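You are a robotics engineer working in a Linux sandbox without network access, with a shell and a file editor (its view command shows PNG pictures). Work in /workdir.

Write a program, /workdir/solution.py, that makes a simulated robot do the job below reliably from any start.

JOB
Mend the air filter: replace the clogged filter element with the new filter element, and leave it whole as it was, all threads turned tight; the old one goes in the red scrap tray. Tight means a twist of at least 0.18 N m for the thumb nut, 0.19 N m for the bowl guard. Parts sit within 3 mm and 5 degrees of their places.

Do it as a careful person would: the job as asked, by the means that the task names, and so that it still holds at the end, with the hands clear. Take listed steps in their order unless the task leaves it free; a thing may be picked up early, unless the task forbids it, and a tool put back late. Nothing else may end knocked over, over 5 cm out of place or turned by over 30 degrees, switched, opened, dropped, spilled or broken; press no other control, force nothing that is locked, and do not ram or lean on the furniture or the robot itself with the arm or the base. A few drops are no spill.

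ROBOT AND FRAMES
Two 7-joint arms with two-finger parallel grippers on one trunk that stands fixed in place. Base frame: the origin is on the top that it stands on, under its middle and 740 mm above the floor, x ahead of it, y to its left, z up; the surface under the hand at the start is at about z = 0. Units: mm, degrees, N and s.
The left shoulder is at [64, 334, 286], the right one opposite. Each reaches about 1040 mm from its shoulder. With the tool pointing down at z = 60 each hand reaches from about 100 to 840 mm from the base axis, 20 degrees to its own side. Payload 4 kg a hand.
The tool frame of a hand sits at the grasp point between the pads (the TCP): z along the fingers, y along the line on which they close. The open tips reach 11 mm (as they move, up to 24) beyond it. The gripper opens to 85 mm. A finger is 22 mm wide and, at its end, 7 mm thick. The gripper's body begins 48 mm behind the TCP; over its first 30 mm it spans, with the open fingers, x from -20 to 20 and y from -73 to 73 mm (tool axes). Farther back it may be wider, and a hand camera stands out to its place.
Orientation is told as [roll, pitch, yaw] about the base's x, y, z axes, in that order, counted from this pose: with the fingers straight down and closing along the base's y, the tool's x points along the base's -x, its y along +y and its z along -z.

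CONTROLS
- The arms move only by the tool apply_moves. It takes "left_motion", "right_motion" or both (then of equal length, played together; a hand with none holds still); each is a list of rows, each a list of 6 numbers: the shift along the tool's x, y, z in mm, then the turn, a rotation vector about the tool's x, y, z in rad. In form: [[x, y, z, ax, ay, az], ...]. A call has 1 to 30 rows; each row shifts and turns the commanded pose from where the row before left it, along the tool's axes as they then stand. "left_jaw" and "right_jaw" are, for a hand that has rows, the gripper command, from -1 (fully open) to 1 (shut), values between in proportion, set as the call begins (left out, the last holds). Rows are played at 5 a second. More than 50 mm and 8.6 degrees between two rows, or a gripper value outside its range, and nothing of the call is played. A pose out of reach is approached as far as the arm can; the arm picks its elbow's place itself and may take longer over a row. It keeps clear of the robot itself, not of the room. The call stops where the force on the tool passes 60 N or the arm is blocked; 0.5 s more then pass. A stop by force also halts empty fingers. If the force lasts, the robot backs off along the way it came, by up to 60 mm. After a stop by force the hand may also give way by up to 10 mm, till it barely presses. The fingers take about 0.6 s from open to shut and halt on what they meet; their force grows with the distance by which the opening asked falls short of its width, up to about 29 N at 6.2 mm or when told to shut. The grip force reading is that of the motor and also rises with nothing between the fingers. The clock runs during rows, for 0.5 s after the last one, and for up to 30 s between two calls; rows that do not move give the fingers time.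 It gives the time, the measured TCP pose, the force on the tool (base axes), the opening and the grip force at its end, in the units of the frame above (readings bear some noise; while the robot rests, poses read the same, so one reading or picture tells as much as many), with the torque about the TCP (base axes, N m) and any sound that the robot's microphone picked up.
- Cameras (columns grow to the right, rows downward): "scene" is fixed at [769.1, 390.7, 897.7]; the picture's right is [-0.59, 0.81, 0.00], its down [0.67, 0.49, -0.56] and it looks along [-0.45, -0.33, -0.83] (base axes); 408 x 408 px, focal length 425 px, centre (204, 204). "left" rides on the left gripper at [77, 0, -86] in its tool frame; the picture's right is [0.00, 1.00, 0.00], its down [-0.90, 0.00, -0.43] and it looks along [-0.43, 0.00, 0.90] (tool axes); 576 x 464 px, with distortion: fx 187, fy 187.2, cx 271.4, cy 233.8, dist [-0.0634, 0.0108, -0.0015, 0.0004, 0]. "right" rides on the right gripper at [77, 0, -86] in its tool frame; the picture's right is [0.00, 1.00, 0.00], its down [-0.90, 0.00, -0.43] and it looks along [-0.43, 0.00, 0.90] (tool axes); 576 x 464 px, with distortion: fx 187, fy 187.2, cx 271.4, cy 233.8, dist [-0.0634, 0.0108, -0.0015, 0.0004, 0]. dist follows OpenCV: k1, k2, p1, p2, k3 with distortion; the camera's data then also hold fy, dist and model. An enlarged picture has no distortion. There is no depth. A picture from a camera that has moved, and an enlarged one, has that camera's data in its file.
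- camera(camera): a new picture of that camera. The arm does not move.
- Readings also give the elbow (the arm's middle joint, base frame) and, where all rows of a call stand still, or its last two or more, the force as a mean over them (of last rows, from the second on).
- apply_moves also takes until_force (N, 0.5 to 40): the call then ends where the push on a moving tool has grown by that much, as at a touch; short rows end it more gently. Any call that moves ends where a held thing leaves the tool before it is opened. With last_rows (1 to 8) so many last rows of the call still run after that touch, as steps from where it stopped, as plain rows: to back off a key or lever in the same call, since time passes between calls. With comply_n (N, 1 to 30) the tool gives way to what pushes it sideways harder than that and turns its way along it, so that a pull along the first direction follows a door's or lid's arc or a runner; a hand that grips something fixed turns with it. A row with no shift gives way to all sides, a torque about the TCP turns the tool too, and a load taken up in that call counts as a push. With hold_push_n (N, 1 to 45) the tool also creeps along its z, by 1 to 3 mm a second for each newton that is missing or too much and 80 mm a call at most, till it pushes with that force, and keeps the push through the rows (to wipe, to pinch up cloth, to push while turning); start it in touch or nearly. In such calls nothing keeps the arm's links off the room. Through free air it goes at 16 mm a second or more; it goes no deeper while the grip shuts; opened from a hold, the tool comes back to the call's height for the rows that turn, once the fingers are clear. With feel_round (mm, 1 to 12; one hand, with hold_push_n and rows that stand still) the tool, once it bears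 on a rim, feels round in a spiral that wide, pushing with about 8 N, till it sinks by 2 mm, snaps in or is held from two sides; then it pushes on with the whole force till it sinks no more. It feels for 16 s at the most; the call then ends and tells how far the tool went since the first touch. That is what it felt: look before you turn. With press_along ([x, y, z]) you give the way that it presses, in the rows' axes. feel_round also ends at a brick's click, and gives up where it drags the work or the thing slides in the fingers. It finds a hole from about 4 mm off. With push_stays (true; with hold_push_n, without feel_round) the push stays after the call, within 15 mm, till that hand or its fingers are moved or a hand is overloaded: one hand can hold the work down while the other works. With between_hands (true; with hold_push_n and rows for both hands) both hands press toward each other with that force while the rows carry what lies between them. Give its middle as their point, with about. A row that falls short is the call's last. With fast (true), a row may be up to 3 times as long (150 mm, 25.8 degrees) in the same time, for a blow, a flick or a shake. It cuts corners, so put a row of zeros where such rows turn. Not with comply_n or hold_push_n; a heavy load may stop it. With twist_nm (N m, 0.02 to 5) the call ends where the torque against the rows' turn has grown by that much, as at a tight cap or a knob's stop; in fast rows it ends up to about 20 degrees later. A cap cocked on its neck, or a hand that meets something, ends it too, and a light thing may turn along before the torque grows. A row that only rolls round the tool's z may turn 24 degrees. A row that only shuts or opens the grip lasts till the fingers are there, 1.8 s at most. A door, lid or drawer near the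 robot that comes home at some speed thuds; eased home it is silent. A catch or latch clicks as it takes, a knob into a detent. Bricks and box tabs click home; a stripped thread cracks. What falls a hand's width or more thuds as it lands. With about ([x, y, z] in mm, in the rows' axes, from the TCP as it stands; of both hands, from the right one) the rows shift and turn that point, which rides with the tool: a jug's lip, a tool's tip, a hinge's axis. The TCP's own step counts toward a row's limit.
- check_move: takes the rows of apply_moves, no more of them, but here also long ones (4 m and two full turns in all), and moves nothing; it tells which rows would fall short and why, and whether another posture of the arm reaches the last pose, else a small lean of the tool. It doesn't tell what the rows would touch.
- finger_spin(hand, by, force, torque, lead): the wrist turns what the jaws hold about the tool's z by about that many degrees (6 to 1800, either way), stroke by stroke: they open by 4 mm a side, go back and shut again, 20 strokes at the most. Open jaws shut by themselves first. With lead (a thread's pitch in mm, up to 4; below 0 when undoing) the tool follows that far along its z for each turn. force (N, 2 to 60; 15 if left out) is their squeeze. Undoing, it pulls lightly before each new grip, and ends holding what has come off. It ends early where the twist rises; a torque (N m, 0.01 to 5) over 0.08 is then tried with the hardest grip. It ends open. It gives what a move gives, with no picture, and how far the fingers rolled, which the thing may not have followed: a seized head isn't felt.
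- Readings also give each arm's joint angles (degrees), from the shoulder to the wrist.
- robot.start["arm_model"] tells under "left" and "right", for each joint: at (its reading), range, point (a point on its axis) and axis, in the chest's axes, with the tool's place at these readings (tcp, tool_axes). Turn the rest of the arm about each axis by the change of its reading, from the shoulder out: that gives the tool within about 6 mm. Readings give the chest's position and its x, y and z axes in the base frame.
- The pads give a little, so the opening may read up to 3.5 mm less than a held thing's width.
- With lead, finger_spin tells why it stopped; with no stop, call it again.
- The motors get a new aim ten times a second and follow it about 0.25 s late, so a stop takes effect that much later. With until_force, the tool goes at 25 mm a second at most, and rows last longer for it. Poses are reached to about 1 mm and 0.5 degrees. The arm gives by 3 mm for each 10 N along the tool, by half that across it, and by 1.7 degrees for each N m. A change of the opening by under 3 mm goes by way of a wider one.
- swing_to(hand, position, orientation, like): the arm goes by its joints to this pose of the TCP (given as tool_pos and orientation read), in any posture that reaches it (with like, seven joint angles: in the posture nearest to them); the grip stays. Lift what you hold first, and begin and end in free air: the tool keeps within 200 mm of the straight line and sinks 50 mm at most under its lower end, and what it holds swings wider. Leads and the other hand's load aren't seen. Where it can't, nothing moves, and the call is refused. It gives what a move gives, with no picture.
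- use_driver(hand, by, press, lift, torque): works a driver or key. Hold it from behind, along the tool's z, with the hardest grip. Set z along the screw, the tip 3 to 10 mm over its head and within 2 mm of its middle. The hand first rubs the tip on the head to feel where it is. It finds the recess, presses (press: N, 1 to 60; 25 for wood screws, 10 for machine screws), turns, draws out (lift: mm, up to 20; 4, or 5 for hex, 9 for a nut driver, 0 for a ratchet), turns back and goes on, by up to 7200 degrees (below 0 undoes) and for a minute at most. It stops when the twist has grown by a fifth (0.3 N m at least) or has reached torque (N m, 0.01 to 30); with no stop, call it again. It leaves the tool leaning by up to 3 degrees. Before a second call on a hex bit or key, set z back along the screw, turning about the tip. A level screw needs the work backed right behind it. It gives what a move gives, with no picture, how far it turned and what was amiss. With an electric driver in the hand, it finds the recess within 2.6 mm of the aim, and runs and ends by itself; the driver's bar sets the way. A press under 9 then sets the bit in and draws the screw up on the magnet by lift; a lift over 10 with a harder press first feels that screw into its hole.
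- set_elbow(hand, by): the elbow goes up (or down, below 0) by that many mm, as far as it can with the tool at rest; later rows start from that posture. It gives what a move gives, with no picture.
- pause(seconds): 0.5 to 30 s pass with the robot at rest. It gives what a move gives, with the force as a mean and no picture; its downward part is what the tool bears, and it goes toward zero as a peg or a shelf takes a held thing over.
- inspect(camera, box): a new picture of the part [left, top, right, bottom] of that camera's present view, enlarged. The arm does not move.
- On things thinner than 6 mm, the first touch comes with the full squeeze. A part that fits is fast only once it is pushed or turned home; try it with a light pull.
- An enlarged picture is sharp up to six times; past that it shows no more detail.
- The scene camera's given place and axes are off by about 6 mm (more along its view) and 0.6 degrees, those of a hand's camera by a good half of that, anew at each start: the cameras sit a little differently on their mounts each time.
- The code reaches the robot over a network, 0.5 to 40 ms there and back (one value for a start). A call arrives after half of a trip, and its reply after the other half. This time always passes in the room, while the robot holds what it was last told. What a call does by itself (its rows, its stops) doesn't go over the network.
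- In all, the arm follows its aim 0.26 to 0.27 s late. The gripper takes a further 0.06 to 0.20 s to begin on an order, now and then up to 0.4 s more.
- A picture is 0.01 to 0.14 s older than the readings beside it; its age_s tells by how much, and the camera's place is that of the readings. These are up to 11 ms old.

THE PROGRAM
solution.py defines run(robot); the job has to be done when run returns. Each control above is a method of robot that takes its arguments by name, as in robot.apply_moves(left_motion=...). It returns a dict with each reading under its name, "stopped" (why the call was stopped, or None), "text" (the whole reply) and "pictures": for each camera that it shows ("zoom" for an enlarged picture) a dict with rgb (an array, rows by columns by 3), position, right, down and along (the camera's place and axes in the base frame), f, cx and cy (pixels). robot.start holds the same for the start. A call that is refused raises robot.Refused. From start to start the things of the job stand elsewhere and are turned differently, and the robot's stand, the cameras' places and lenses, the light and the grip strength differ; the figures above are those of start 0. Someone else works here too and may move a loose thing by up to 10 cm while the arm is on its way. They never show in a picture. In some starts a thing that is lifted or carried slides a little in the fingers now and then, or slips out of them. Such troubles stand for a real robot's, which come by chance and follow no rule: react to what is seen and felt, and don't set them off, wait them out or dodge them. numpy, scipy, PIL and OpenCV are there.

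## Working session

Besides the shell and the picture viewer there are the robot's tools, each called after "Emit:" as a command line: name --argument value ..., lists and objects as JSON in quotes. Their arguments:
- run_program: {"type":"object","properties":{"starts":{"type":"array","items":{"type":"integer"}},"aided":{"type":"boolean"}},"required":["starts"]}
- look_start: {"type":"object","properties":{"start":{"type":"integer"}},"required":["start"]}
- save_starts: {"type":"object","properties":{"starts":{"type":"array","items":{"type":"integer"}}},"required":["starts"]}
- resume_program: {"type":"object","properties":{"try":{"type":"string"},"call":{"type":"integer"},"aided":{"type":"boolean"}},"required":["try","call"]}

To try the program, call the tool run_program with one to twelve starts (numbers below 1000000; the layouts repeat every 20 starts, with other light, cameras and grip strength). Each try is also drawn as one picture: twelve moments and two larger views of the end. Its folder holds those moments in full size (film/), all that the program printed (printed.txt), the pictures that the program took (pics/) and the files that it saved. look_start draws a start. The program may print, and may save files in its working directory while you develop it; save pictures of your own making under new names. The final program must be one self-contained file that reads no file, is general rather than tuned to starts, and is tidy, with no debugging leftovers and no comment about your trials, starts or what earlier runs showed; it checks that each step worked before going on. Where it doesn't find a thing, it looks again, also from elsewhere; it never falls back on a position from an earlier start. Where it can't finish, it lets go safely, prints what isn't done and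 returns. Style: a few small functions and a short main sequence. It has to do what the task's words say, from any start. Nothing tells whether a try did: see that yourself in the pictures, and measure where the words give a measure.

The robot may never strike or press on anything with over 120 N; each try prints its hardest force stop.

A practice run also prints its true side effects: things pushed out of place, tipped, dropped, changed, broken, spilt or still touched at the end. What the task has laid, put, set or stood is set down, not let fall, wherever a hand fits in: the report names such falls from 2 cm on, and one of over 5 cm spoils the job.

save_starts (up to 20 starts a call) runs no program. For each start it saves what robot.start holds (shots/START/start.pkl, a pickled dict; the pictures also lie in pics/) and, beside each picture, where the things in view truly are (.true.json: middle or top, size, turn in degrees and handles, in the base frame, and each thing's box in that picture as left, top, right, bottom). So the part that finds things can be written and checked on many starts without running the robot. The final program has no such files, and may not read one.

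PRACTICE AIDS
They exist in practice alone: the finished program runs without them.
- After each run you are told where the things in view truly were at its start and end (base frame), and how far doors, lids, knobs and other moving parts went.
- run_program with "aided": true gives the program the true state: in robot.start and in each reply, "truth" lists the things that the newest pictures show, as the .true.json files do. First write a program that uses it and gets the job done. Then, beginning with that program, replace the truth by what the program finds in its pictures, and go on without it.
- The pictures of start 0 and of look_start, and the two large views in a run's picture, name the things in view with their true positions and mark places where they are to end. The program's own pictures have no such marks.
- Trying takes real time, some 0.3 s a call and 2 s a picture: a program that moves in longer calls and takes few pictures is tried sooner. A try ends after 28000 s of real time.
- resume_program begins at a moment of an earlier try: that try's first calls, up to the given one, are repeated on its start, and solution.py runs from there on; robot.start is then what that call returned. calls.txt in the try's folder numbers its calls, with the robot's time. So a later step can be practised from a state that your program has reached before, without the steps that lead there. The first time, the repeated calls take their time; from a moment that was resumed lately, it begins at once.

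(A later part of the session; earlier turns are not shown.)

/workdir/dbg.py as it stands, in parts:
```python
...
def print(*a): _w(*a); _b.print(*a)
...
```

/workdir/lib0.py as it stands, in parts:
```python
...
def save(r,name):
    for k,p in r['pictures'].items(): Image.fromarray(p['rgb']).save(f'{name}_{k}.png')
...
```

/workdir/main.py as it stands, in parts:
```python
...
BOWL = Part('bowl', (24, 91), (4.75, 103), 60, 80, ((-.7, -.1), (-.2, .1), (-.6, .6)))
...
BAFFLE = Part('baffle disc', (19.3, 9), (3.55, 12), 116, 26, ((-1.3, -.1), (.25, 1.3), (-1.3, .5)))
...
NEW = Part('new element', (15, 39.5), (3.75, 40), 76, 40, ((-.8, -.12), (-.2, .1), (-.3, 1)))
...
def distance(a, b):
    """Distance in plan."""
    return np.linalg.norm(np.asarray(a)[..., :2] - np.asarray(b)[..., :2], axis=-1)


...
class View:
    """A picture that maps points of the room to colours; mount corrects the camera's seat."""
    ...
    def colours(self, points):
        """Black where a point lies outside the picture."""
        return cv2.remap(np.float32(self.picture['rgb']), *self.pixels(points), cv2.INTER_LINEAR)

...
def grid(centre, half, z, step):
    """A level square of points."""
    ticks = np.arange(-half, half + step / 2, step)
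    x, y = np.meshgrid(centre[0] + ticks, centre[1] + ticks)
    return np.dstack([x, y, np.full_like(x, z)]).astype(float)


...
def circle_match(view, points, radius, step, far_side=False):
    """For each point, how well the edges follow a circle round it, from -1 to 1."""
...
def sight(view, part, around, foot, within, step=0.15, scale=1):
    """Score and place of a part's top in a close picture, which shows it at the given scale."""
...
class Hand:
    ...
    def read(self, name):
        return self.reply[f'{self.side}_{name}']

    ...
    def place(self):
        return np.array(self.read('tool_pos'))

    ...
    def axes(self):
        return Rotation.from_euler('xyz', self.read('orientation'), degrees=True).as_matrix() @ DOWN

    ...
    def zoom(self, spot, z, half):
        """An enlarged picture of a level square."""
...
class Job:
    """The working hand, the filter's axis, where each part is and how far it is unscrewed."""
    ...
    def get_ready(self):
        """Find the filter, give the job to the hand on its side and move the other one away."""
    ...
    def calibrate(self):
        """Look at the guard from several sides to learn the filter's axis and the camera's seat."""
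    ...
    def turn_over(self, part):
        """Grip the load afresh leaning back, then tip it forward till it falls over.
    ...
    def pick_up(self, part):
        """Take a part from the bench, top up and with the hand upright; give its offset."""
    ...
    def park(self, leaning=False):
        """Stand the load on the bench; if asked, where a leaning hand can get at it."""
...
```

View /workdir/v/z159.png

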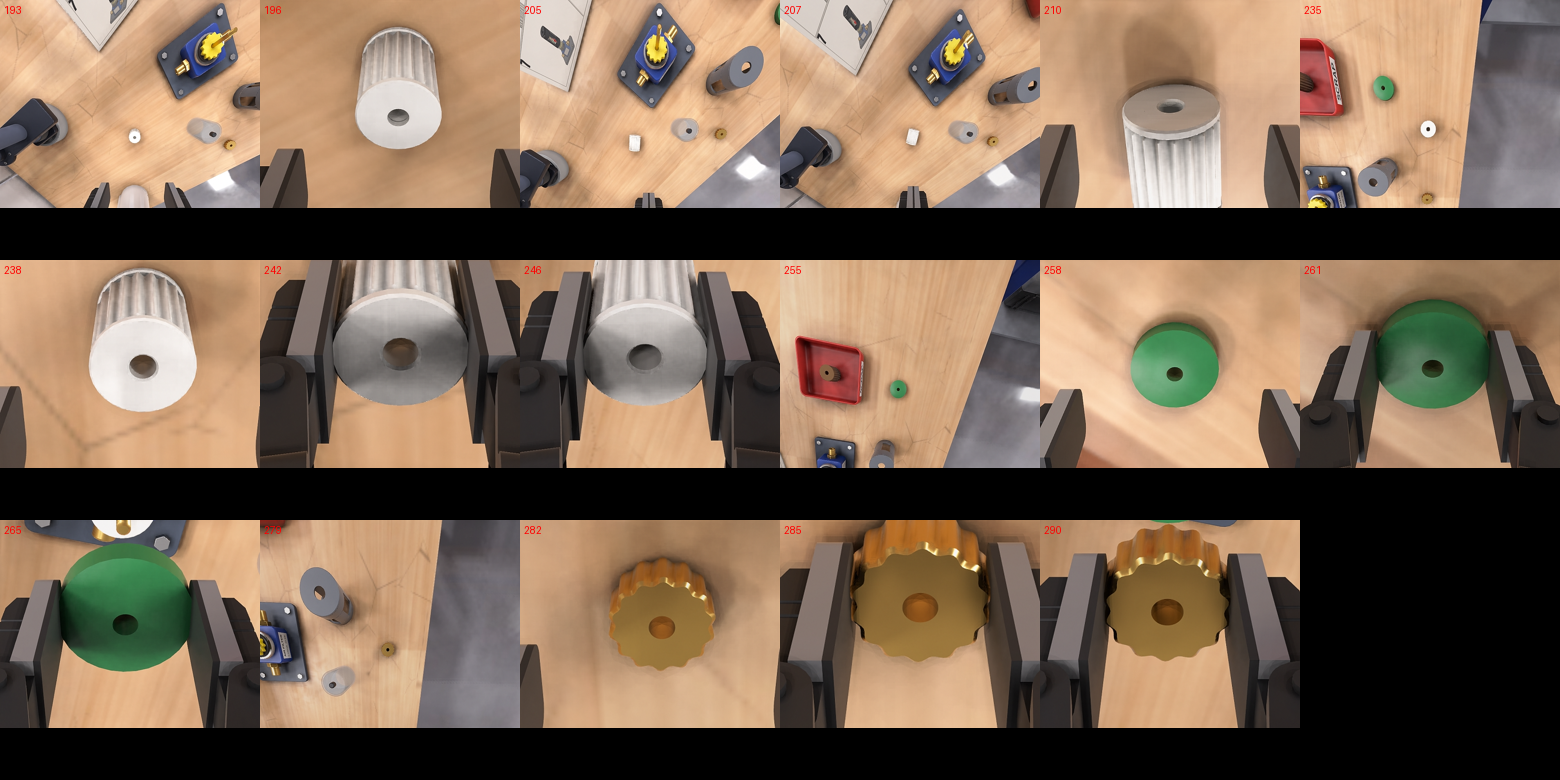

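```bash
cd /workdir && python - <<'E'
import json, glob, numpy as np, main as M
from PIL import Image, ImageDraw
def load(run,n):
    f=glob.glob(f'runs/{run}/pics/{n:03d}_zoom.json')[0]
    p=json.load(open(f)); p={k:(np.array(v) if isinstance(v,list) else v) for k,v in p.items()}
    p['rgb']=np.array(Image.open(f[:-4]+'png').convert('RGB')); return M.View(p)
def centre(v,z):
    r=v.axes[:,2]; return (v.place+r*(z-v.place[2])/r[2])[:2]
W=Image.new('RGB',(4*360,360))
for i,n in enumerate((196,238)):
    v=load('051_start159',n); s,spot=M.sight(v,M.NEW,centre(v,40),0,25,0.3); s,spot=M.sight(v,M.NEW,spot,0,3)
    face=M.grid(spot,9,40,.15)
    print(n,round(s,2),[(r,round((M.circle_match(v,face,r,.15)*(M.distance(face,spot)<1)).max(),2)) for r in (3.5,3.75,4,4.2,4.4,4.6,4.8)])
    W.paste(Image.fromarray(np.uint8(v.colours(M.grid(spot,9,40,.05))[:360,:360])),(i*360,0))
for i,(n,box) in enumerate(((210,(.46,.38,.84,.62)),(246,(.33,.28,.63,.65)))):
    im=Image.open(f'runs/051_start159/pics/{n}_zoom.png').convert('RGB'); w,h=im.size
    W.paste(im.crop((box[0]*w,box[1]*h,box[2]*w,box[3]*h)).resize((360,360),Image.BICUBIC),((i+2)*360,0))
W.save('v/c159.png')
E
ls runs | awk -F_ '{print $1}' | uniq -c | tail -22 | tr '\n' ' '; grep -l "new element lay upside" runs/*/printed.txt
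```

```text
196 0.5 [(3.5, np.float64(0.94)), (3.75, np.float64(0.72)), (4, np.float64(0.4)), (4.2, np.float64(0.33)), (4.4, np.float64(0.28)), (4.6, np.float64(0.2)), (4.8, np.float64(0.09))]
238 0.57 [(3.5, np.float64(0.94)), (3.75, np.float64(0.86)), (4, np.float64(0.64)), (4.2, np.float64(0.49)), (4.4, np.float64(0.38)), (4.6, np.float64(0.31)), (4.8, np.float64(0.22))]
      4 034       4 035      12 036       1 037       1 038      12 039       4 040       4 041       8 042      12 043       1 044       1 045       1 046       1 047       1 048       1 049      12 050      12 051       1 052       1 053       1 054       1 055 runs/041_start102/printed.txt
runs/041_start106/printed.txt
runs/041_start109/printed.txt
runs/042_start108/printed.txt
runs/042_start113/printed.txt
```

View /workdir/v/c159.png

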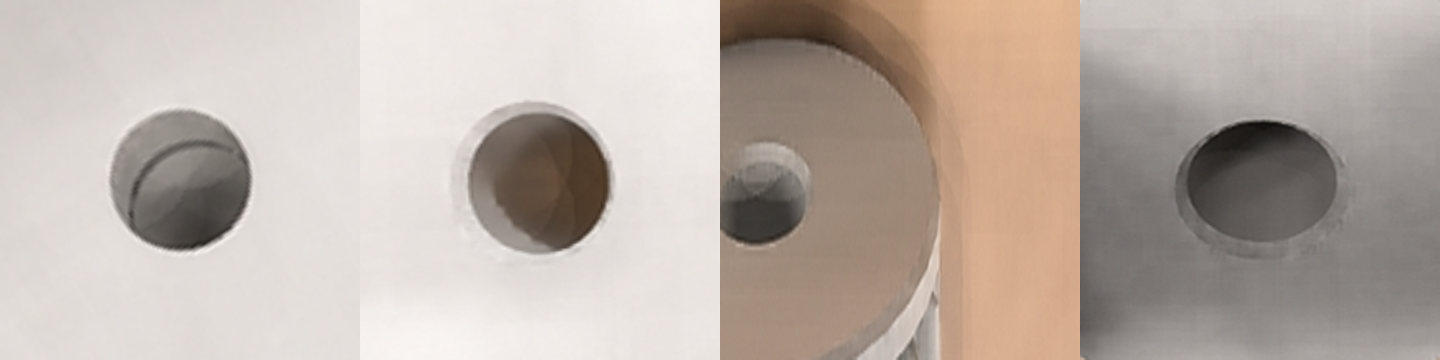

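```bash
cd /workdir && cat > ends.py <<'E'


# ---- staging: pictures of both ends of the new element
import pickle
def run(robot):
    global is_upturned
    job = Job(robot); job.get_ready(); job.calibrate(); hand = job.hand
    data = []
    def tilt():
        t = robot.camera(camera=hand.side)['truth']
        return [x['tilt'] for x in (t['things'] if isinstance(t, dict) else t) if x['name'].startswith('new')]
    old = is_upturned
    def record(view, part, spot):
        t = tilt()
        data.append(dict(kind='bench', pic=view.picture, mount=hand.mount, spot=spot, tilt=t, old=old(view, part, spot)))
        v = hand.zoom(spot, part.core[1], 12)
        data.append(dict(kind='grip', pic=v.picture, mount=hand.mount, spot=spot, tilt=t))
        print(t, data[-2]['old'])
        return False
    is_upturned = record
    try:
        job.pick_up(NEW); job.turn_over(NEW)
        job.pick_up(NEW)
        job.places[BOWL] = job.places[NEW]
        job.park()
        job.places[BOWL] = job.axis
        job.pick_up(NEW); job.park()
    except job.troubles as trouble:
        print(trouble)
    pickle.dump(data, open('ends.pkl', 'wb'))
E
cat main.py ends.py > solution.py
```

```text
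(no output)
```

Emit:
run_program --starts '[159,124,126,127,129,133,136,140,141,143,145,152]' --aided true

```text
start 159: the program ran to its end; ended at 158 s after 66 calls; force stops 0; side effects: none; picture: runs/056_start159/film.png
truly, at the start (base frame, mm): swirl ring middle [390.0, -85.0, 71.0], turned 0.0 degrees; new filter element middle [178.0, -152.0, 20.0], turned 22.0 degrees; clear filter bowl middle [390.0, -85.0, 112.0], turned 0.0 degrees; bowl guard middle [390.0, -85.0, 103.0], turned 0.0 degrees; clogged filter element middle [390.0, -85.0, 96.0], turned 0.0 degrees; scrap top [625.0, -85.0, 4.0], turned 0.0 degrees; air filter leaflet middle [403.0, 174.0, 133.0], turned 10.0 degrees; red scrap tray middle [625.0, -85.0, 18.0], turned 0.0 degrees
truly, at the end (base frame, mm): swirl ring middle [390.0, -85.0, 71.0], turned 0.0 degrees; new filter element middle [519.0, -125.0, 20.0], turned 141.0 degrees; clear filter bowl middle [390.0, -85.0, 112.0], turned 0.0 degrees; bowl guard middle [390.0, -85.0, 103.0], turned 0.0 degrees; clogged filter element middle [390.0, -85.0, 96.0], turned 0.0 degrees; scrap top [625.0, -85.0, 4.0], turned 0.0 degrees; red scrap tray middle [625.0, -85.0, 18.0], turned 0.0 degrees; air filter leaflet middle [403.0, 174.0, 133.0], turned 10.0 degrees
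[0] False
the fingers missed the new element

start 124: the program ran to its end; ended at 100 s after 37 calls; force stops 0; side effects: none; picture: runs/056_start124/film.png
truly, at the start (base frame, mm): swirl ring middle [390.0, -85.0, 71.0], turned 0.0 degrees; new filter element middle [231.0, -124.0, 20.0], turned -126.0 degrees; clear filter bowl middle [390.0, -85.0, 112.0], turned 0.0 degrees; bowl guard middle [390.0, -85.0, 103.0], turned 0.0 degrees; clogged filter element middle [390.0, -85.0, 96.0], turned 0.0 degrees; scrap top [625.0, -85.0, 4.0], turned 0.0 degrees; air filter leaflet middle [452.0, 146.0, 133.0], turned 8.0 degrees
truly, at the end (base frame, mm): new filter element middle [529.0, -215.0, 20.0], turned 15.0 degrees; clear filter bowl middle [390.0, -85.0, 112.0], turned 0.0 degrees; bowl guard middle [390.0, -85.0, 103.0], turned 0.0 degrees; clogged filter element middle [390.0, -85.0, 96.0], turned 0.0 degrees; scrap top [625.0, -85.0, 4.0], turned 0.0 degrees; red scrap tray middle [625.0, -85.0, 18.0], turned 0.0 degrees; air filter leaflet middle [452.0, 146.0, 133.0], turned 8.0 degrees
[0] False
the new element slipped out of the fingers

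start 126: the program ran to its end; ended at 327 s after 131 calls; force stops 0; side effects: none; picture: runs/056_start126/film.png
truly, at the start (base frame, mm): swirl ring middle [410.0, 85.0, 71.0], turned 180.0 degrees; new filter element middle [630.0, 171.0, 20.0], turned -171.0 degrees; clear filter bowl middle [410.0, 85.0, 112.0], turned 180.0 degrees; bowl guard middle [410.0, 85.0, 103.0], turned 180.0 degrees; clogged filter element middle [410.0, 85.0, 96.0], turned 180.0 degrees; scrap top [175.0, 85.0, 4.0], turned 180.0 degrees; air filter leaflet middle [436.0, -215.0, 133.0], turned 164.0 degrees; red scrap tray middle [175.0, 85.0, 18.0], turned 180.0 degrees
truly, at the end (base frame, mm): swirl ring middle [410.0, 85.0, 71.0], turned 180.0 degrees; new filter element middle [410.0, 225.0, 20.0], turned -1.0 degrees; clear filter bowl middle [410.0, 85.0, 112.0], turned 180.0 degrees; bowl guard middle [410.0, 85.0, 103.0], turned 180.0 degrees; clogged filter element middle [410.0, 85.0, 96.0], turned 180.0 degrees; scrap top [175.0, 85.0, 4.0], turned 180.0 degrees; red scrap tray middle [175.0, 85.0, 18.0], turned 180.0 degrees; air filter leaflet middle [436.0, -215.0, 133.0], turned 164.0 degrees
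[0] False
[180] True
[180] True

start 127: the program ran to its end; ended at 324 s after 130 calls; force stops 0; side effects: none; picture: runs/056_start127/film.png
truly, at the start (base frame, mm): swirl ring middle [410.0, 85.0, 71.0], turned 180.0 degrees; new filter element middle [502.0, -1.0, 20.0], turned -58.0 degrees; clear filter bowl middle [410.0, 85.0, 112.0], turned 180.0 degrees; bowl guard middle [410.0, 85.0, 103.0], turned 180.0 degrees; scrap top [175.0, 85.0, 4.0], turned 180.0 degrees; air filter leaflet middle [427.0, -215.0, 133.0], turned 171.0 degrees; red scrap tray middle [175.0, 85.0, 18.0], turned 180.0 degrees
truly, at the end (base frame, mm): swirl ring middle [410.0, 85.0, 71.0], turned 180.0 degrees; new filter element middle [410.0, 225.0, 20.0], turned -60.0 degrees; clear filter bowl middle [410.0, 85.0, 112.0], turned 180.0 degrees; bowl guard middle [410.0, 85.0, 103.0], turned 180.0 degrees; clogged filter element middle [410.0, 85.0, 96.0], turned 180.0 degrees; scrap top [175.0, 85.0, 4.0], turned 180.0 degrees; red scrap tray middle [175.0, 85.0, 18.0], turned 180.0 degrees; air filter leaflet middle [427.0, -215.0, 133.0], turned 171.0 degrees
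[0] False
[180] True
[180] True

start 129: the program ran to its end; ended at 324 s after 126 calls; force stops 0; side effects: none; picture: runs/056_start129/film.png
truly, at the start (base frame, mm): swirl ring middle [390.0, -85.0, 71.0], turned 0.0 degrees; new filter element middle [346.0, -211.0, 20.0], turned 102.0 degrees; clear filter bowl middle [390.0, -85.0, 112.0], turned 0.0 degrees; bowl guard middle [390.0, -85.0, 103.0], turned 0.0 degrees; clogged filter element middle [390.0, -85.0, 96.0], turned 0.0 degrees; scrap top [625.0, -85.0, 4.0], turned 0.0 degrees; air filter leaflet middle [475.0, 122.0, 133.0], turned 1.0 degrees
truly, at the end (base frame, mm): swirl ring middle [390.0, -85.0, 71.0], turned 0.0 degrees; new filter element middle [401.0, -226.0, 20.0], turned 13.0 degrees; clear filter bowl middle [390.0, -85.0, 112.0], turned 0.0 degrees; bowl guard middle [390.0, -85.0, 103.0], turned 0.0 degrees; clogged filter element middle [390.0, -85.0, 96.0], turned 0.0 degrees; scrap top [625.0, -85.0, 4.0], turned 0.0 degrees; red scrap tray middle [625.0, -85.0, 18.0], turned 0.0 degrees; air filter leaflet middle [475.0, 122.0, 133.0], turned 1.0 degrees
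[0] False
[180] True
[180] True

start 133: the program ran to its end; ended at 363 s after 139 calls; force stops 0; side effects: none; picture: runs/056_start133/film.png
truly, at the start (base frame, mm): swirl ring middle [460.0, 85.0, 71.0], turned 180.0 degrees; new filter element middle [742.0, 31.0, 20.0], turned -35.0 degrees; clear filter bowl middle [460.0, 85.0, 112.0], turned 180.0 degrees; bowl guard middle [460.0, 85.0, 103.0], turned 180.0 degrees; scrap top [225.0, 85.0, 4.0], turned 180.0 degrees; air filter leaflet middle [383.0, -103.0, 133.0], turned 178.0 degrees; red scrap tray middle [225.0, 85.0, 18.0], turned 180.0 degrees
truly, at the end (base frame, mm): 
[0] False
[180] True
[180] True

start 136: the program ran to its end; ended at 322 s after 125 calls; force stops 0; side effects: none; picture: runs/056_start136/film.png
truly, at the start (base frame, mm): swirl ring middle [390.0, -85.0, 71.0], turned 0.0 degrees; new filter element middle [348.0, -224.0, 20.0], turned -32.0 degrees; clear filter bowl middle [390.0, -85.0, 112.0], turned 0.0 degrees; bowl guard middle [390.0, -85.0, 103.0], turned 0.0 degrees; clogged filter element middle [390.0, -85.0, 96.0], turned 0.0 degrees; scrap top [625.0, -85.0, 4.0], turned 0.0 degrees; air filter leaflet middle [337.0, 106.0, 133.0], turned 3.0 degrees; red scrap tray middle [625.0, -85.0, 18.0], turned 0.0 degrees
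truly, at the end (base frame, mm): 
[0] False
[180] True
[180] True

start 140: the program ran to its end; ended at 325 s after 129 calls; force stops 0; side effects: none; picture: runs/056_start140/film.png
truly, at the start (base frame, mm): new filter element middle [592.0, 129.0, 20.0], turned -157.0 degrees; clear filter bowl middle [360.0, 85.0, 112.0], turned 180.0 degrees; bowl guard middle [360.0, 85.0, 103.0], turned 180.0 degrees; scrap top [125.0, 85.0, 4.0], turned 180.0 degrees; air filter leaflet middle [451.0, -183.0, 133.0], turned 173.0 degrees; red scrap tray middle [125.0, 85.0, 18.0], turned 180.0 degrees
truly, at the end (base frame, mm): 
[0] False
[180] True
[180] True

start 141: the program ran to its end; ended at 318 s after 126 calls; force stops 0; side effects: none; picture: runs/056_start141/film.png
truly, at the start (base frame, mm): swirl ring middle [410.0, 85.0, 71.0], turned 180.0 degrees; new filter element middle [514.0, 148.0, 20.0], turned -135.0 degrees; clear filter bowl middle [410.0, 85.0, 112.0], turned 180.0 degrees; bowl guard middle [410.0, 85.0, 103.0], turned 180.0 degrees; clogged filter element middle [410.0, 85.0, 96.0], turned 180.0 degrees; scrap top [175.0, 85.0, 4.0], turned 180.0 degrees; air filter leaflet middle [459.0, -184.0, 133.0], turned 172.0 degrees
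truly, at the end (base frame, mm): swirl ring middle [410.0, 85.0, 71.0], turned 180.0 degrees; new filter element middle [410.0, 225.0, 20.0], turned 41.0 degrees; clear filter bowl middle [410.0, 85.0, 112.0], turned 180.0 degrees; bowl guard middle [410.0, 85.0, 103.0], turned 180.0 degrees; clogged filter element middle [410.0, 85.0, 96.0], turned 180.0 degrees; scrap top [175.0, 85.0, 4.0], turned 180.0 degrees; red scrap tray middle [175.0, 85.0, 18.0], turned 180.0 degrees; air filter leaflet middle [459.0, -184.0, 133.0], turned 172.0 degrees
[0] False
[180] True
[180] True

start 143: the program ran to its end; ended at 332 s after 132 calls; force stops 0; side effects: none; picture: runs/056_start143/film.png
truly, at the start (base frame, mm): swirl ring middle [390.0, -85.0, 71.0], turned 0.0 degrees; new filter element middle [238.0, -51.0, 20.0], turned 165.0 degrees; clear filter bowl middle [390.0, -85.0, 112.0], turned 0.0 degrees; thumb nut middle [390.0, -85.0, 135.0], turned 0.0 degrees; bowl guard middle [390.0, -85.0, 103.0], turned 0.0 degrees; clogged filter element middle [390.0, -85.0, 96.0], turned 0.0 degrees; scrap top [625.0, -85.0, 4.0], turned 0.0 degrees; air filter leaflet middle [405.0, 122.0, 133.0], turned 0.0 degrees; red scrap tray middle [625.0, -85.0, 18.0], turned 0.0 degrees
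truly, at the end (base frame, mm): 
[0] False
[180] True
[180] True

start 145: the program ran to its end; ended at 320 s after 121 calls; force stops 0; side effects: none; picture: runs/056_start145/film.png
truly, at the start (base frame, mm): new filter element middle [272.0, -11.0, 20.0], turned -74.0 degrees; clear filter bowl middle [390.0, -85.0, 112.0], turned 0.0 degrees; bowl guard middle [390.0, -85.0, 103.0], turned 0.0 degrees; clogged filter element middle [390.0, -85.0, 96.0], turned 0.0 degrees; scrap top [625.0, -85.0, 4.0], turned 0.0 degrees; air filter leaflet middle [506.0, 203.0, 133.0], turned 10.0 degrees
truly, at the end (base frame, mm): swirl ring middle [390.0, -85.0, 71.0], turned 0.0 degrees; new filter element middle [390.0, -225.0, 20.0], turned -78.0 degrees; clear filter bowl middle [390.0, -85.0, 112.0], turned 0.0 degrees; bowl guard middle [390.0, -85.0, 103.0], turned 0.0 degrees; clogged filter element middle [390.0, -85.0, 96.0], turned 0.0 degrees; scrap top [625.0, -85.0, 4.0], turned 0.0 degrees; red scrap tray middle [625.0, -85.0, 18.0], turned 0.0 degrees; air filter leaflet middle [506.0, 203.0, 133.0], turned 10.0 degrees
[0] False
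[180] True
[180] True

start 152: the program ran to its end; ended at 295 s after 108 calls; force stops 0; side effects: none; picture: runs/056_start152/film.png
truly, at the start (base frame, mm): swirl ring middle [390.0, -85.0, 71.0], turned 0.0 degrees; new filter element middle [353.0, -7.0, 20.0], turned -55.0 degrees; clear filter bowl middle [390.0, -85.0, 112.0], turned 0.0 degrees; bowl guard middle [390.0, -85.0, 103.0], turned 0.0 degrees; clogged filter element middle [390.0, -85.0, 96.0], turned 0.0 degrees; scrap top [625.0, -85.0, 4.0], turned 0.0 degrees; air filter leaflet middle [505.0, 206.0, 133.0], turned 1.0 degrees
truly, at the end (base frame, mm): swirl ring middle [390.0, -85.0, 71.0], turned 0.0 degrees; new filter element middle [408.0, -163.0, 20.0], turned 0.0 degrees; clear filter bowl middle [390.0, -85.0, 112.0], turned 0.0 degrees; bowl guard middle [390.0, -85.0, 103.0], turned 0.0 degrees; clogged filter element middle [390.0, -85.0, 96.0], turned 0.0 degrees; scrap top [625.0, -85.0, 4.0], turned 0.0 degrees; red scrap tray middle [625.0, -85.0, 18.0], turned 0.0 degrees; air filter leaflet middle [505.0, 206.0, 133.0], turned 1.0 degrees
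[0] False
[180] True
the new element is no longer where it was
```

```bash
cd /workdir && cp main.py solution.py && cat > endset.py <<'E'
import json, glob, re, pickle, numpy as np, main as M
from PIL import Image
def loadpic(f):
    p=json.load(open(f)); p={k:(np.array(v) if isinstance(v,list) else v) for k,v in p.items()}
    p['rgb']=np.array(Image.open(f[:-4]+'png').convert('RGB')); return p
def centre(v,z):
    r=v.axes[:,2]; return (v.place+r*(z-v.place[2])/r[2])[:2]
D=[]
for f in sorted(glob.glob('runs/056_*/ends.pkl')):
    for d in pickle.load(open(f,'rb')):
        if d['tilt']: D.append((f[5:17],d['kind'],d['tilt'][0]>90,d['pic'],d['mount'],d['spot']))
# untouched tops from whole tries
for run in sorted(glob.glob('runs/03[69]_*')+glob.glob('runs/043_*')+glob.glob('runs/05[01]_*')):
    zs=sorted(glob.glob(run+'/pics/*_zoom.json'))
    mount=np.zeros(6)
    if glob.glob(run+'/log.txt'):
        mount=np.array(json.loads(re.findall(r'fit_mount \[\] (.*)',open(run+'/log.txt').read())[-1])[0])
    for f in zs[5:]:
        p=loadpic(f); v=M.View(p,mount)
        if not 160<v.place[2]<180: continue
        s,spot=M.sight(v,M.NEW,centre(v,40),0,25,0.4)
        t=v.colours(M.grid(spot+[9,0],2,40,1)).mean(axis=(0,1))
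        if s>0.45 and t[2]>0.75*t[0] and t[2]>110:
            s,spot=M.sight(v,M.NEW,spot,0,3)
            D.append((run[5:],'bench',False,p,mount,spot)); break
p=loadpic('runs/051_start159/pics/238_zoom.json'); v=M.View(p); s,spot=M.sight(v,M.NEW,centre(v,40),0,25,.3)
D.append(('051_start159','bench',True,p,np.zeros(6),M.sight(v,M.NEW,spot,0,3)[1]))
pickle.dump(D,open('endset.pkl','wb'))
from collections import Counter
print(Counter((d[1],d[2]) for d in D))
E
python endset.py && python - <<'E'
import pickle, numpy as np, main as M
from PIL import Image, ImageDraw
D=[d for d in pickle.load(open('/workdir/endset.pkl','rb')) if d[1]=='bench']
up=[d for d in D if d[2]]; top=[d for d in D if not d[2]][::3][:20]
W=Image.new('RGB',(10*150,4*150))
for i,d in enumerate((up+[None]*20)[:20]+top):
    if d is None: continue
    t=Image.fromarray(np.uint8(M.View(d[3],d[4]).colours(M.grid(d[5],7.5,40,.1))[:150,:150])); ImageDraw.Draw(t).text((2,2),d[0][-3:],fill='red')
    W.paste(t,((i%10)*150,(i//10)*150))
W.save('/workdir/v/ends.png')
E
```

```text
Counter({('bench', False): 72, ('bench', True): 20, ('grip', True): 19, ('grip', False): 12})
```

View /workdir/v/ends.png

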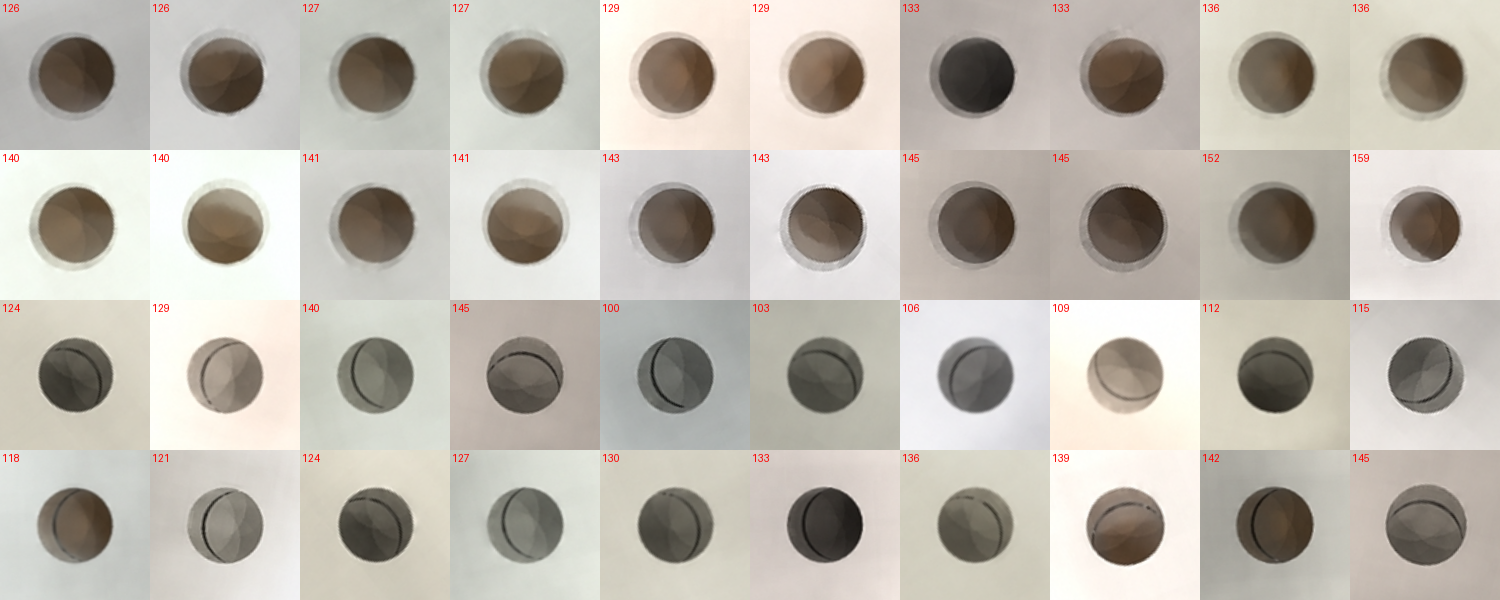

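```bash
cd /workdir && cat > endfeat.py <<'E'
import pickle, numpy as np, main as M, cv2
A=pickle.load(open('endset.pkl','rb'))
mounts={d[0][-3:]:d[4] for d in A if np.any(d[4])}
D=[]
for d in A:
    if not np.any(d[4]):
        if d[0][-3:] not in mounts: continue
        v=M.View(d[3],mounts[d[0][-3:]]); spot=M.sight(v,M.NEW,d[5],0,12)[1]
    else: v=M.View(d[3],d[4]); spot=d[5]
    D.append((d[0],d[1],d[2],v,spot))
def report(name,f,kind='bench'):
    u=sorted((round(float(f(v,s)),3),n[-3:]) for n,k,up,v,s in D if k==kind and up)
    t=sorted((round(float(f(v,s)),3),n[-3:]) for n,k,up,v,s in D if k==kind and not up)
    print(name,kind,'UNDER',u[:3],u[len(u)//2][0],u[-2:],'| TOP',t[:2],t[len(t)//2][0],t[-3:])
def old(v,s,r=4.4,z=40,w=1):
    face=M.grid(s,9,z,.15); return (M.circle_match(v,face,r,.15)*(M.distance(face,s)<w)).max()
if __name__=='__main__':
    report('old',old)
    for r in (4.5,4.6,4.7): report(f'old{r}',lambda v,s:old(v,s,r))
    for z in (38,37.5,37,36.5,36,35.5): report(f'seam{z}',lambda v,s:old(v,s,3.75,z,.6))
    def ring(v,s,r,z=40):
        a=np.linspace(0,2*np.pi,72,endpoint=False)[:,None]+np.zeros(5); rr=r+np.linspace(-.1,.1,5)
        return np.log(v.colours(np.dstack([s[0]+rr*np.cos(a),s[1]+rr*np.sin(a),z+0*a])).mean(axis=(1,2))+1)
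    for r in (4.1,4.2,4.3,4.4):
        report(f'dark{r}',lambda v,s:np.mean(ring(v,s,5.2)-ring(v,s,r)))
        report(f'dark{r}',lambda v,s:np.mean(ring(v,s,5.2)-ring(v,s,r)),'grip')
E
python endfeat.py
```

```text
old bench UNDER [(0.488, '159'), (0.62, '143'), (0.651, '133')] 0.708 [(0.783, '140'), (0.814, '145')] | TOP [(0.331, '122'), (0.331, '124')] 0.356 [(0.376, '102'), (0.383, '119'), (0.487, '159')]
old4.5 bench UNDER [(0.424, '159'), (0.525, '143'), (0.571, '140')] 0.618 [(0.682, '140'), (0.741, '145')] | TOP [(0.303, '159'), (0.305, '122')] 0.327 [(0.347, '102'), (0.352, '119'), (0.424, '159')]
old4.6 bench UNDER [(0.384, '159'), (0.436, '143'), (0.448, '129')] 0.496 [(0.554, '136'), (0.602, '145')] | TOP [(0.273, '159'), (0.278, '124')] 0.3 [(0.319, '102'), (0.319, '119'), (0.384, '159')]
old4.7 bench UNDER [(0.35, '159'), (0.385, '129'), (0.389, '143')] 0.414 [(0.439, '136'), (0.452, '145')] | TOP [(0.238, '159'), (0.241, '124')] 0.267 [(0.286, '119'), (0.288, '102'), (0.35, '159')]
seam38 bench UNDER [(0.492, '143'), (0.5, '159'), (0.517, '145')] 0.625 [(0.687, '129'), (0.694, '140')] | TOP [(0.357, '119'), (0.367, '111')] 0.496 [(0.583, '135'), (0.603, '112'), (0.605, '106')]
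seam37.5 bench UNDER [(0.33, '143'), (0.349, '145'), (0.353, '127')] 0.444 [(0.489, '140'), (0.511, '136')] | TOP [(0.353, '122'), (0.361, '119')] 0.458 [(0.503, '133'), (0.517, '106'), (0.517, '113')]
seam37 bench UNDER [(0.223, '141'), (0.229, '127'), (0.27, '126')] 0.366 [(0.408, '159'), (0.431, '140')] | TOP [(0.299, '119'), (0.34, '122')] 0.442 [(0.477, '133'), (0.49, '141'), (0.503, '106')]
seam36.5 bench UNDER [(0.151, '141'), (0.171, '127'), (0.201, '140')] 0.303 [(0.389, '159'), (0.405, '140')] | TOP [(0.211, '119'), (0.233, '114')] 0.362 [(0.394, '113'), (0.399, '100'), (0.405, '101')]
seam36 bench UNDER [(0.107, '141'), (0.13, '127'), (0.143, '140')] 0.258 [(0.361, '140'), (0.374, '159')] | TOP [(0.089, '119'), (0.176, '114')] 0.307 [(0.347, '127'), (0.362, '100'), (0.374, '159')]
seam35.5 bench UNDER [(0.087, '141'), (0.098, '127'), (0.099, '140')] 0.2 [(0.287, '140'), (0.335, '159')] | TOP [(0.065, '111'), (0.069, '119')] 0.15 [(0.199, '127'), (0.227, '135'), (0.334, '159')]
dark4.1 bench UNDER [(0.071, '159'), (0.111, '129'), (0.111, '140')] 0.146 [(0.171, '133'), (0.171, '145')] | TOP [(-0.024, '135'), (-0.009, '107')] 0.002 [(0.02, '108'), (0.021, '119'), (0.071, '159')]
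dark4.1 grip UNDER [(0.097, '140'), (0.103, '127'), (0.129, '129')] 0.2 [(0.299, '133'), (0.382, '133')] | TOP [(-0.003, '124'), (0.0, '129')] 0.079 [(0.136, '141'), (0.156, '126'), (0.221, '133')]
dark4.2 bench UNDER [(0.056, '159'), (0.086, '143'), (0.09, '129')] 0.125 [(0.148, '133'), (0.163, '145')] | TOP [(-0.007, '135'), (-0.005, '107')] 0.004 [(0.013, '113'), (0.015, '102'), (0.056, '159')]
dark4.2 grip UNDER [(0.079, '140'), (0.092, '127'), (0.101, '129')] 0.167 [(0.254, '133'), (0.352, '133')] | TOP [(-0.002, '124'), (-0.002, '129')] 0.039 [(0.081, '126'), (0.1, '140'), (0.167, '133')]
dark4.3 bench UNDER [(0.043, '159'), (0.064, '143'), (0.068, '129')] 0.097 [(0.122, '133'), (0.132, '145')] | TOP [(-0.003, '106'), (-0.003, '107')] 0.004 [(0.012, '113'), (0.015, '102'), (0.043, '159')]
dark4.3 grip UNDER [(0.059, '140'), (0.07, '129'), (0.081, '127')] 0.135 [(0.199, '133'), (0.308, '133')] | TOP [(-0.002, '124'), (-0.002, '129')] 0.015 [(0.044, '136'), (0.087, '140'), (0.099, '133')]
dark4.4 bench UNDER [(0.032, '159'), (0.048, '129'), (0.048, '140')] 0.072 [(0.095, '140'), (0.101, '145')] | TOP [(-0.003, '107'), (-0.002, '106')] 0.003 [(0.009, '113'), (0.014, '102'), (0.032, '159')]
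dark4.4 grip UNDER [(0.04, '140'), (0.054, '129'), (0.065, '129')] 0.114 [(0.157, '136'), (0.265, '133')] | TOP [(-0.009, '141'), (-0.002, '124')] 0.007 [(0.023, '136'), (0.038, '133'), (0.069, '140')]
```

```bash
cd /workdir && python - <<'E'
import endfeat as F, main as M, numpy as np
F.D[:]=[d for d in F.D if not (d[0]=='051_start159' and not d[2])]
print(sum(d[1]=='bench' and not d[2] for d in F.D), sum(d[1]=='bench' and d[2] for d in F.D))
def shade(v,s,r,scale=1,shift=0):
    s=s+[shift,0]
    face=M.grid(s,7,40,.1)
    light,reach=np.log(v.colours(face).mean(axis=2)+12),M.distance(face,s)/scale
    return light[abs(reach-r-1)<.15].mean()-light[abs(reach-r)<.15].mean()
for r in (4.2,4.25,4.3):
    for scale,shift in ((1,0),(.97,0),(1.03,0),(1,.15)):
        F.report(f'{r} {scale} {shift}',lambda v,s:shade(v,s,r,scale,shift))
E
echo; grep -h -A0 "sight \['baffle" runs/036_*/log.txt runs/043_*/log.txt | head -0
python - <<'E'
import glob,re
# margin of the baffle test: score of the flat model minus that of the domed one
out=[]
for f in sorted(glob.glob('/workdir/runs/04[0-3]_*/log.txt')):
    L=open(f).read().split('\n')
    for i in range(len(L)-2):
        if "sight ['baffle" in L[i] and "sight ['baffle" in L[i+1] and 'grasp' in L[i-1]:
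            a,b=(float(re.search(r'\] \[([-0-9.]+)',x)[1]) for x in L[i:i+2]); out.append((round(a-b,2),f[14:26]))
print(sorted(out))
E
```

```text
54 20
4.2 1 0 bench UNDER [(0.053, '159'), (0.082, '143'), (0.085, '129')] 0.115 [(0.137, '133'), (0.148, '145')] | TOP [(-0.008, '135'), (-0.005, '107')] 0.004 [(0.009, '159'), (0.012, '113'), (0.014, '102')]
4.2 0.97 0 bench UNDER [(0.07, '159'), (0.11, '140'), (0.112, '129')] 0.142 [(0.159, '136'), (0.168, '133')] | TOP [(-0.013, '143'), (-0.012, '135')] 0.003 [(0.022, '117'), (0.025, '108'), (0.028, '119')]
4.2 1.03 0 bench UNDER [(0.04, '159'), (0.059, '143'), (0.06, '140')] 0.087 [(0.108, '127'), (0.118, '145')] | TOP [(-0.003, '106'), (-0.003, '107')] 0.004 [(0.01, '116'), (0.012, '113'), (0.016, '102')]
4.2 1 0.15 bench UNDER [(0.051, '159'), (0.066, '129'), (0.066, '143')] 0.096 [(0.121, '127'), (0.124, '133')] | TOP [(-0.01, '135'), (-0.004, '132')] 0.004 [(0.016, '108'), (0.017, '119'), (0.019, '102')]
4.25 1 0 bench UNDER [(0.049, '159'), (0.073, '143'), (0.077, '129')] 0.105 [(0.128, '133'), (0.139, '145')] | TOP [(-0.004, '107'), (-0.003, '106')] 0.004 [(0.009, '159'), (0.012, '113'), (0.015, '102')]
4.25 0.97 0 bench UNDER [(0.064, '159'), (0.102, '129'), (0.102, '140')] 0.133 [(0.155, '133'), (0.156, '145')] | TOP [(-0.017, '135'), (-0.007, '107')] 0.002 [(0.014, '117'), (0.017, '108'), (0.017, '119')]
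4.25 1.03 0 bench UNDER [(0.034, '159'), (0.049, '129'), (0.049, '140')] 0.074 [(0.095, '127'), (0.103, '145')] | TOP [(-0.003, '106'), (-0.003, '107')] 0.003 [(0.009, '133'), (0.011, '113'), (0.016, '102')]
4.25 1 0.15 bench UNDER [(0.049, '159'), (0.061, '129'), (0.063, '143')] 0.088 [(0.115, '127'), (0.118, '133')] | TOP [(-0.008, '135'), (-0.004, '107')] 0.004 [(0.012, '108'), (0.012, '119'), (0.017, '102')]
4.3 1 0 bench UNDER [(0.042, '159'), (0.062, '143'), (0.065, '129')] 0.092 [(0.113, '133'), (0.125, '145')] | TOP [(-0.003, '106'), (-0.003, '107')] 0.004 [(0.01, '133'), (0.012, '113'), (0.015, '102')]
4.3 0.97 0 bench UNDER [(0.057, '159'), (0.09, '143'), (0.092, '129')] 0.122 [(0.144, '133'), (0.152, '145')] | TOP [(-0.012, '135'), (-0.006, '107')] 0.003 [(0.01, '119'), (0.011, '113'), (0.013, '102')]
4.3 1.03 0 bench UNDER [(0.031, '159'), (0.041, '140'), (0.042, '129')] 0.066 [(0.084, '140'), (0.091, '145')] | TOP [(-0.004, '107'), (-0.003, '106')] 0.003 [(0.008, '133'), (0.01, '113'), (0.015, '102')]
4.3 1 0.15 bench UNDER [(0.044, '159'), (0.055, '129'), (0.058, '143')] 0.082 [(0.107, '133'), (0.108, '127')] | TOP [(-0.004, '107'), (-0.003, '106')] 0.003 [(0.008, '133'), (0.01, '113'), (0.015, '102')]

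[(-0.24, '041_start102'), (-0.24, '042_start113'), (-0.24, '043_start132'), (-0.24, '043_start134'), (-0.23, '042_start100'), (-0.23, '042_start100'), (-0.23, '042_start105'), (-0.23, '042_start113'), (-0.23, '042_start115'), (-0.22, '043_start124'), (-0.22, '043_start126'), (-0.22, '043_start130'), (-0.22, '043_start131'), (-0.21, '042_start105'), (-0.21, '043_start131'), (-0.2, '042_start108'), (-0.2, '042_start118'), (-0.2, '043_start129'), (-0.19, '041_start109'), (-0.19, '042_start107'), (-0.19, '042_start107'), (-0.19, '042_start115'), (-0.19, '042_start115'), (-0.19, '042_start118'), (-0.19, '043_start127'), (-0.18, '043_start133'), (-0.17, '041_start106'), (-0.14, '042_start108'), (-0.09, '043_start125'), (-0.04, '043_start135'), (-0.03, '043_start128'), (0.19, '041_start106'), (0.19, '041_start109'), (0.19, '042_start100'), (0.21, '042_start115'), (0.23, '041_start102')]
```

```bash
cd /workdir && cat > bafset.py <<'E'
import json, glob, re, pickle, numpy as np, main as M
from PIL import Image, ImageDraw
def loadpic(f):
    p=json.load(open(f)); p={k:(np.array(v) if isinstance(v,list) else v) for k,v in p.items()}
    p['rgb']=np.array(Image.open(f[:-4]+'png').convert('RGB')); return p
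D=[]
for f in sorted(glob.glob('runs/03[69]_*/log.txt')+glob.glob('runs/04[0-3]_*/log.txt')):
    run=f[:-8]; text=open(f).read(); L=text.split('\n')
    ms=re.findall(r'fit_mount \[\] (.*)',text)
    if not ms: continue
    mount=np.array(json.loads(ms[-1])[0]); zs=sorted(glob.glob(run+'/pics/*_zoom.json')); k=-1
    n=sum(' inspect ' in l for l in L)
    if n!=len(zs): print('skip',run,n,len(zs)); continue
    for i,l in enumerate(L):
        if ' inspect ' in l:
            k+=1
            if 'pick_up/zoom' in l and "sight ['baffle" in L[i+1]:
                s,spot=json.loads(L[i+1].split('] ',1)[1])
                if s>.35: D.append((run[5:],loadpic(zs[k]),mount,np.array(spot)))
pickle.dump(D,open('bafset.pkl','wb'))
R=[]
for n,p,m,s in D:
    v=M.View(p,m); flat=M.BAFFLE._replace(rim=(19.3,12))
    a,b=M.sight(v,flat,s,0,3)[0],M.sight(v,M.BAFFLE,s,0,3)[0]
    R.append((round(a-b,2),round(a,2),round(b,2),n,v,s))
R.sort(key=lambda r:r[0]); print([r[:4] for r in R[-18:]], len(R))
W=Image.new('RGB',(6*260,3*260))
for i,r in enumerate(R[-18:]):
    t=Image.fromarray(np.uint8(r[4].colours(M.grid(r[5],26,12,.2))[:260,:260])); ImageDraw.Draw(t).text((2,2),f'{r[3]} {r[0]}',fill='red')
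    W.paste(t,((i%6)*260,(i//6)*260))
W.save('v/baf.png')
E
python bafset.py | sed 's/np.float64//g'
```

```text
[((-0.18), (0.7), (0.88), '043_start133'), ((-0.17), (0.7), (0.87), '036_start106'), ((-0.17), (0.68), (0.85), '036_start107'), ((-0.16), (0.71), (0.87), '039_start112'), ((-0.16), (0.7), (0.86), '039_start114'), ((-0.16), (0.69), (0.85), '041_start106'), ((-0.15), (0.7), (0.85), '036_start101'), ((-0.14), (0.71), (0.85), '042_start108'), ((-0.13), (0.7), (0.83), '036_start109'), ((-0.09), (0.67), (0.76), '043_start125'), ((-0.04), (0.67), (0.7), '043_start128'), ((-0.04), (0.68), (0.72), '043_start135'), ((0.19), (0.88), (0.69), '041_start106'), ((0.19), (0.88), (0.68), '041_start109'), ((0.19), (0.87), (0.68), '042_start100'), ((0.21), (0.87), (0.66), '039_start117'), ((0.21), (0.91), (0.7), '042_start115'), ((0.23), (0.92), (0.69), '041_start102')] 61
```

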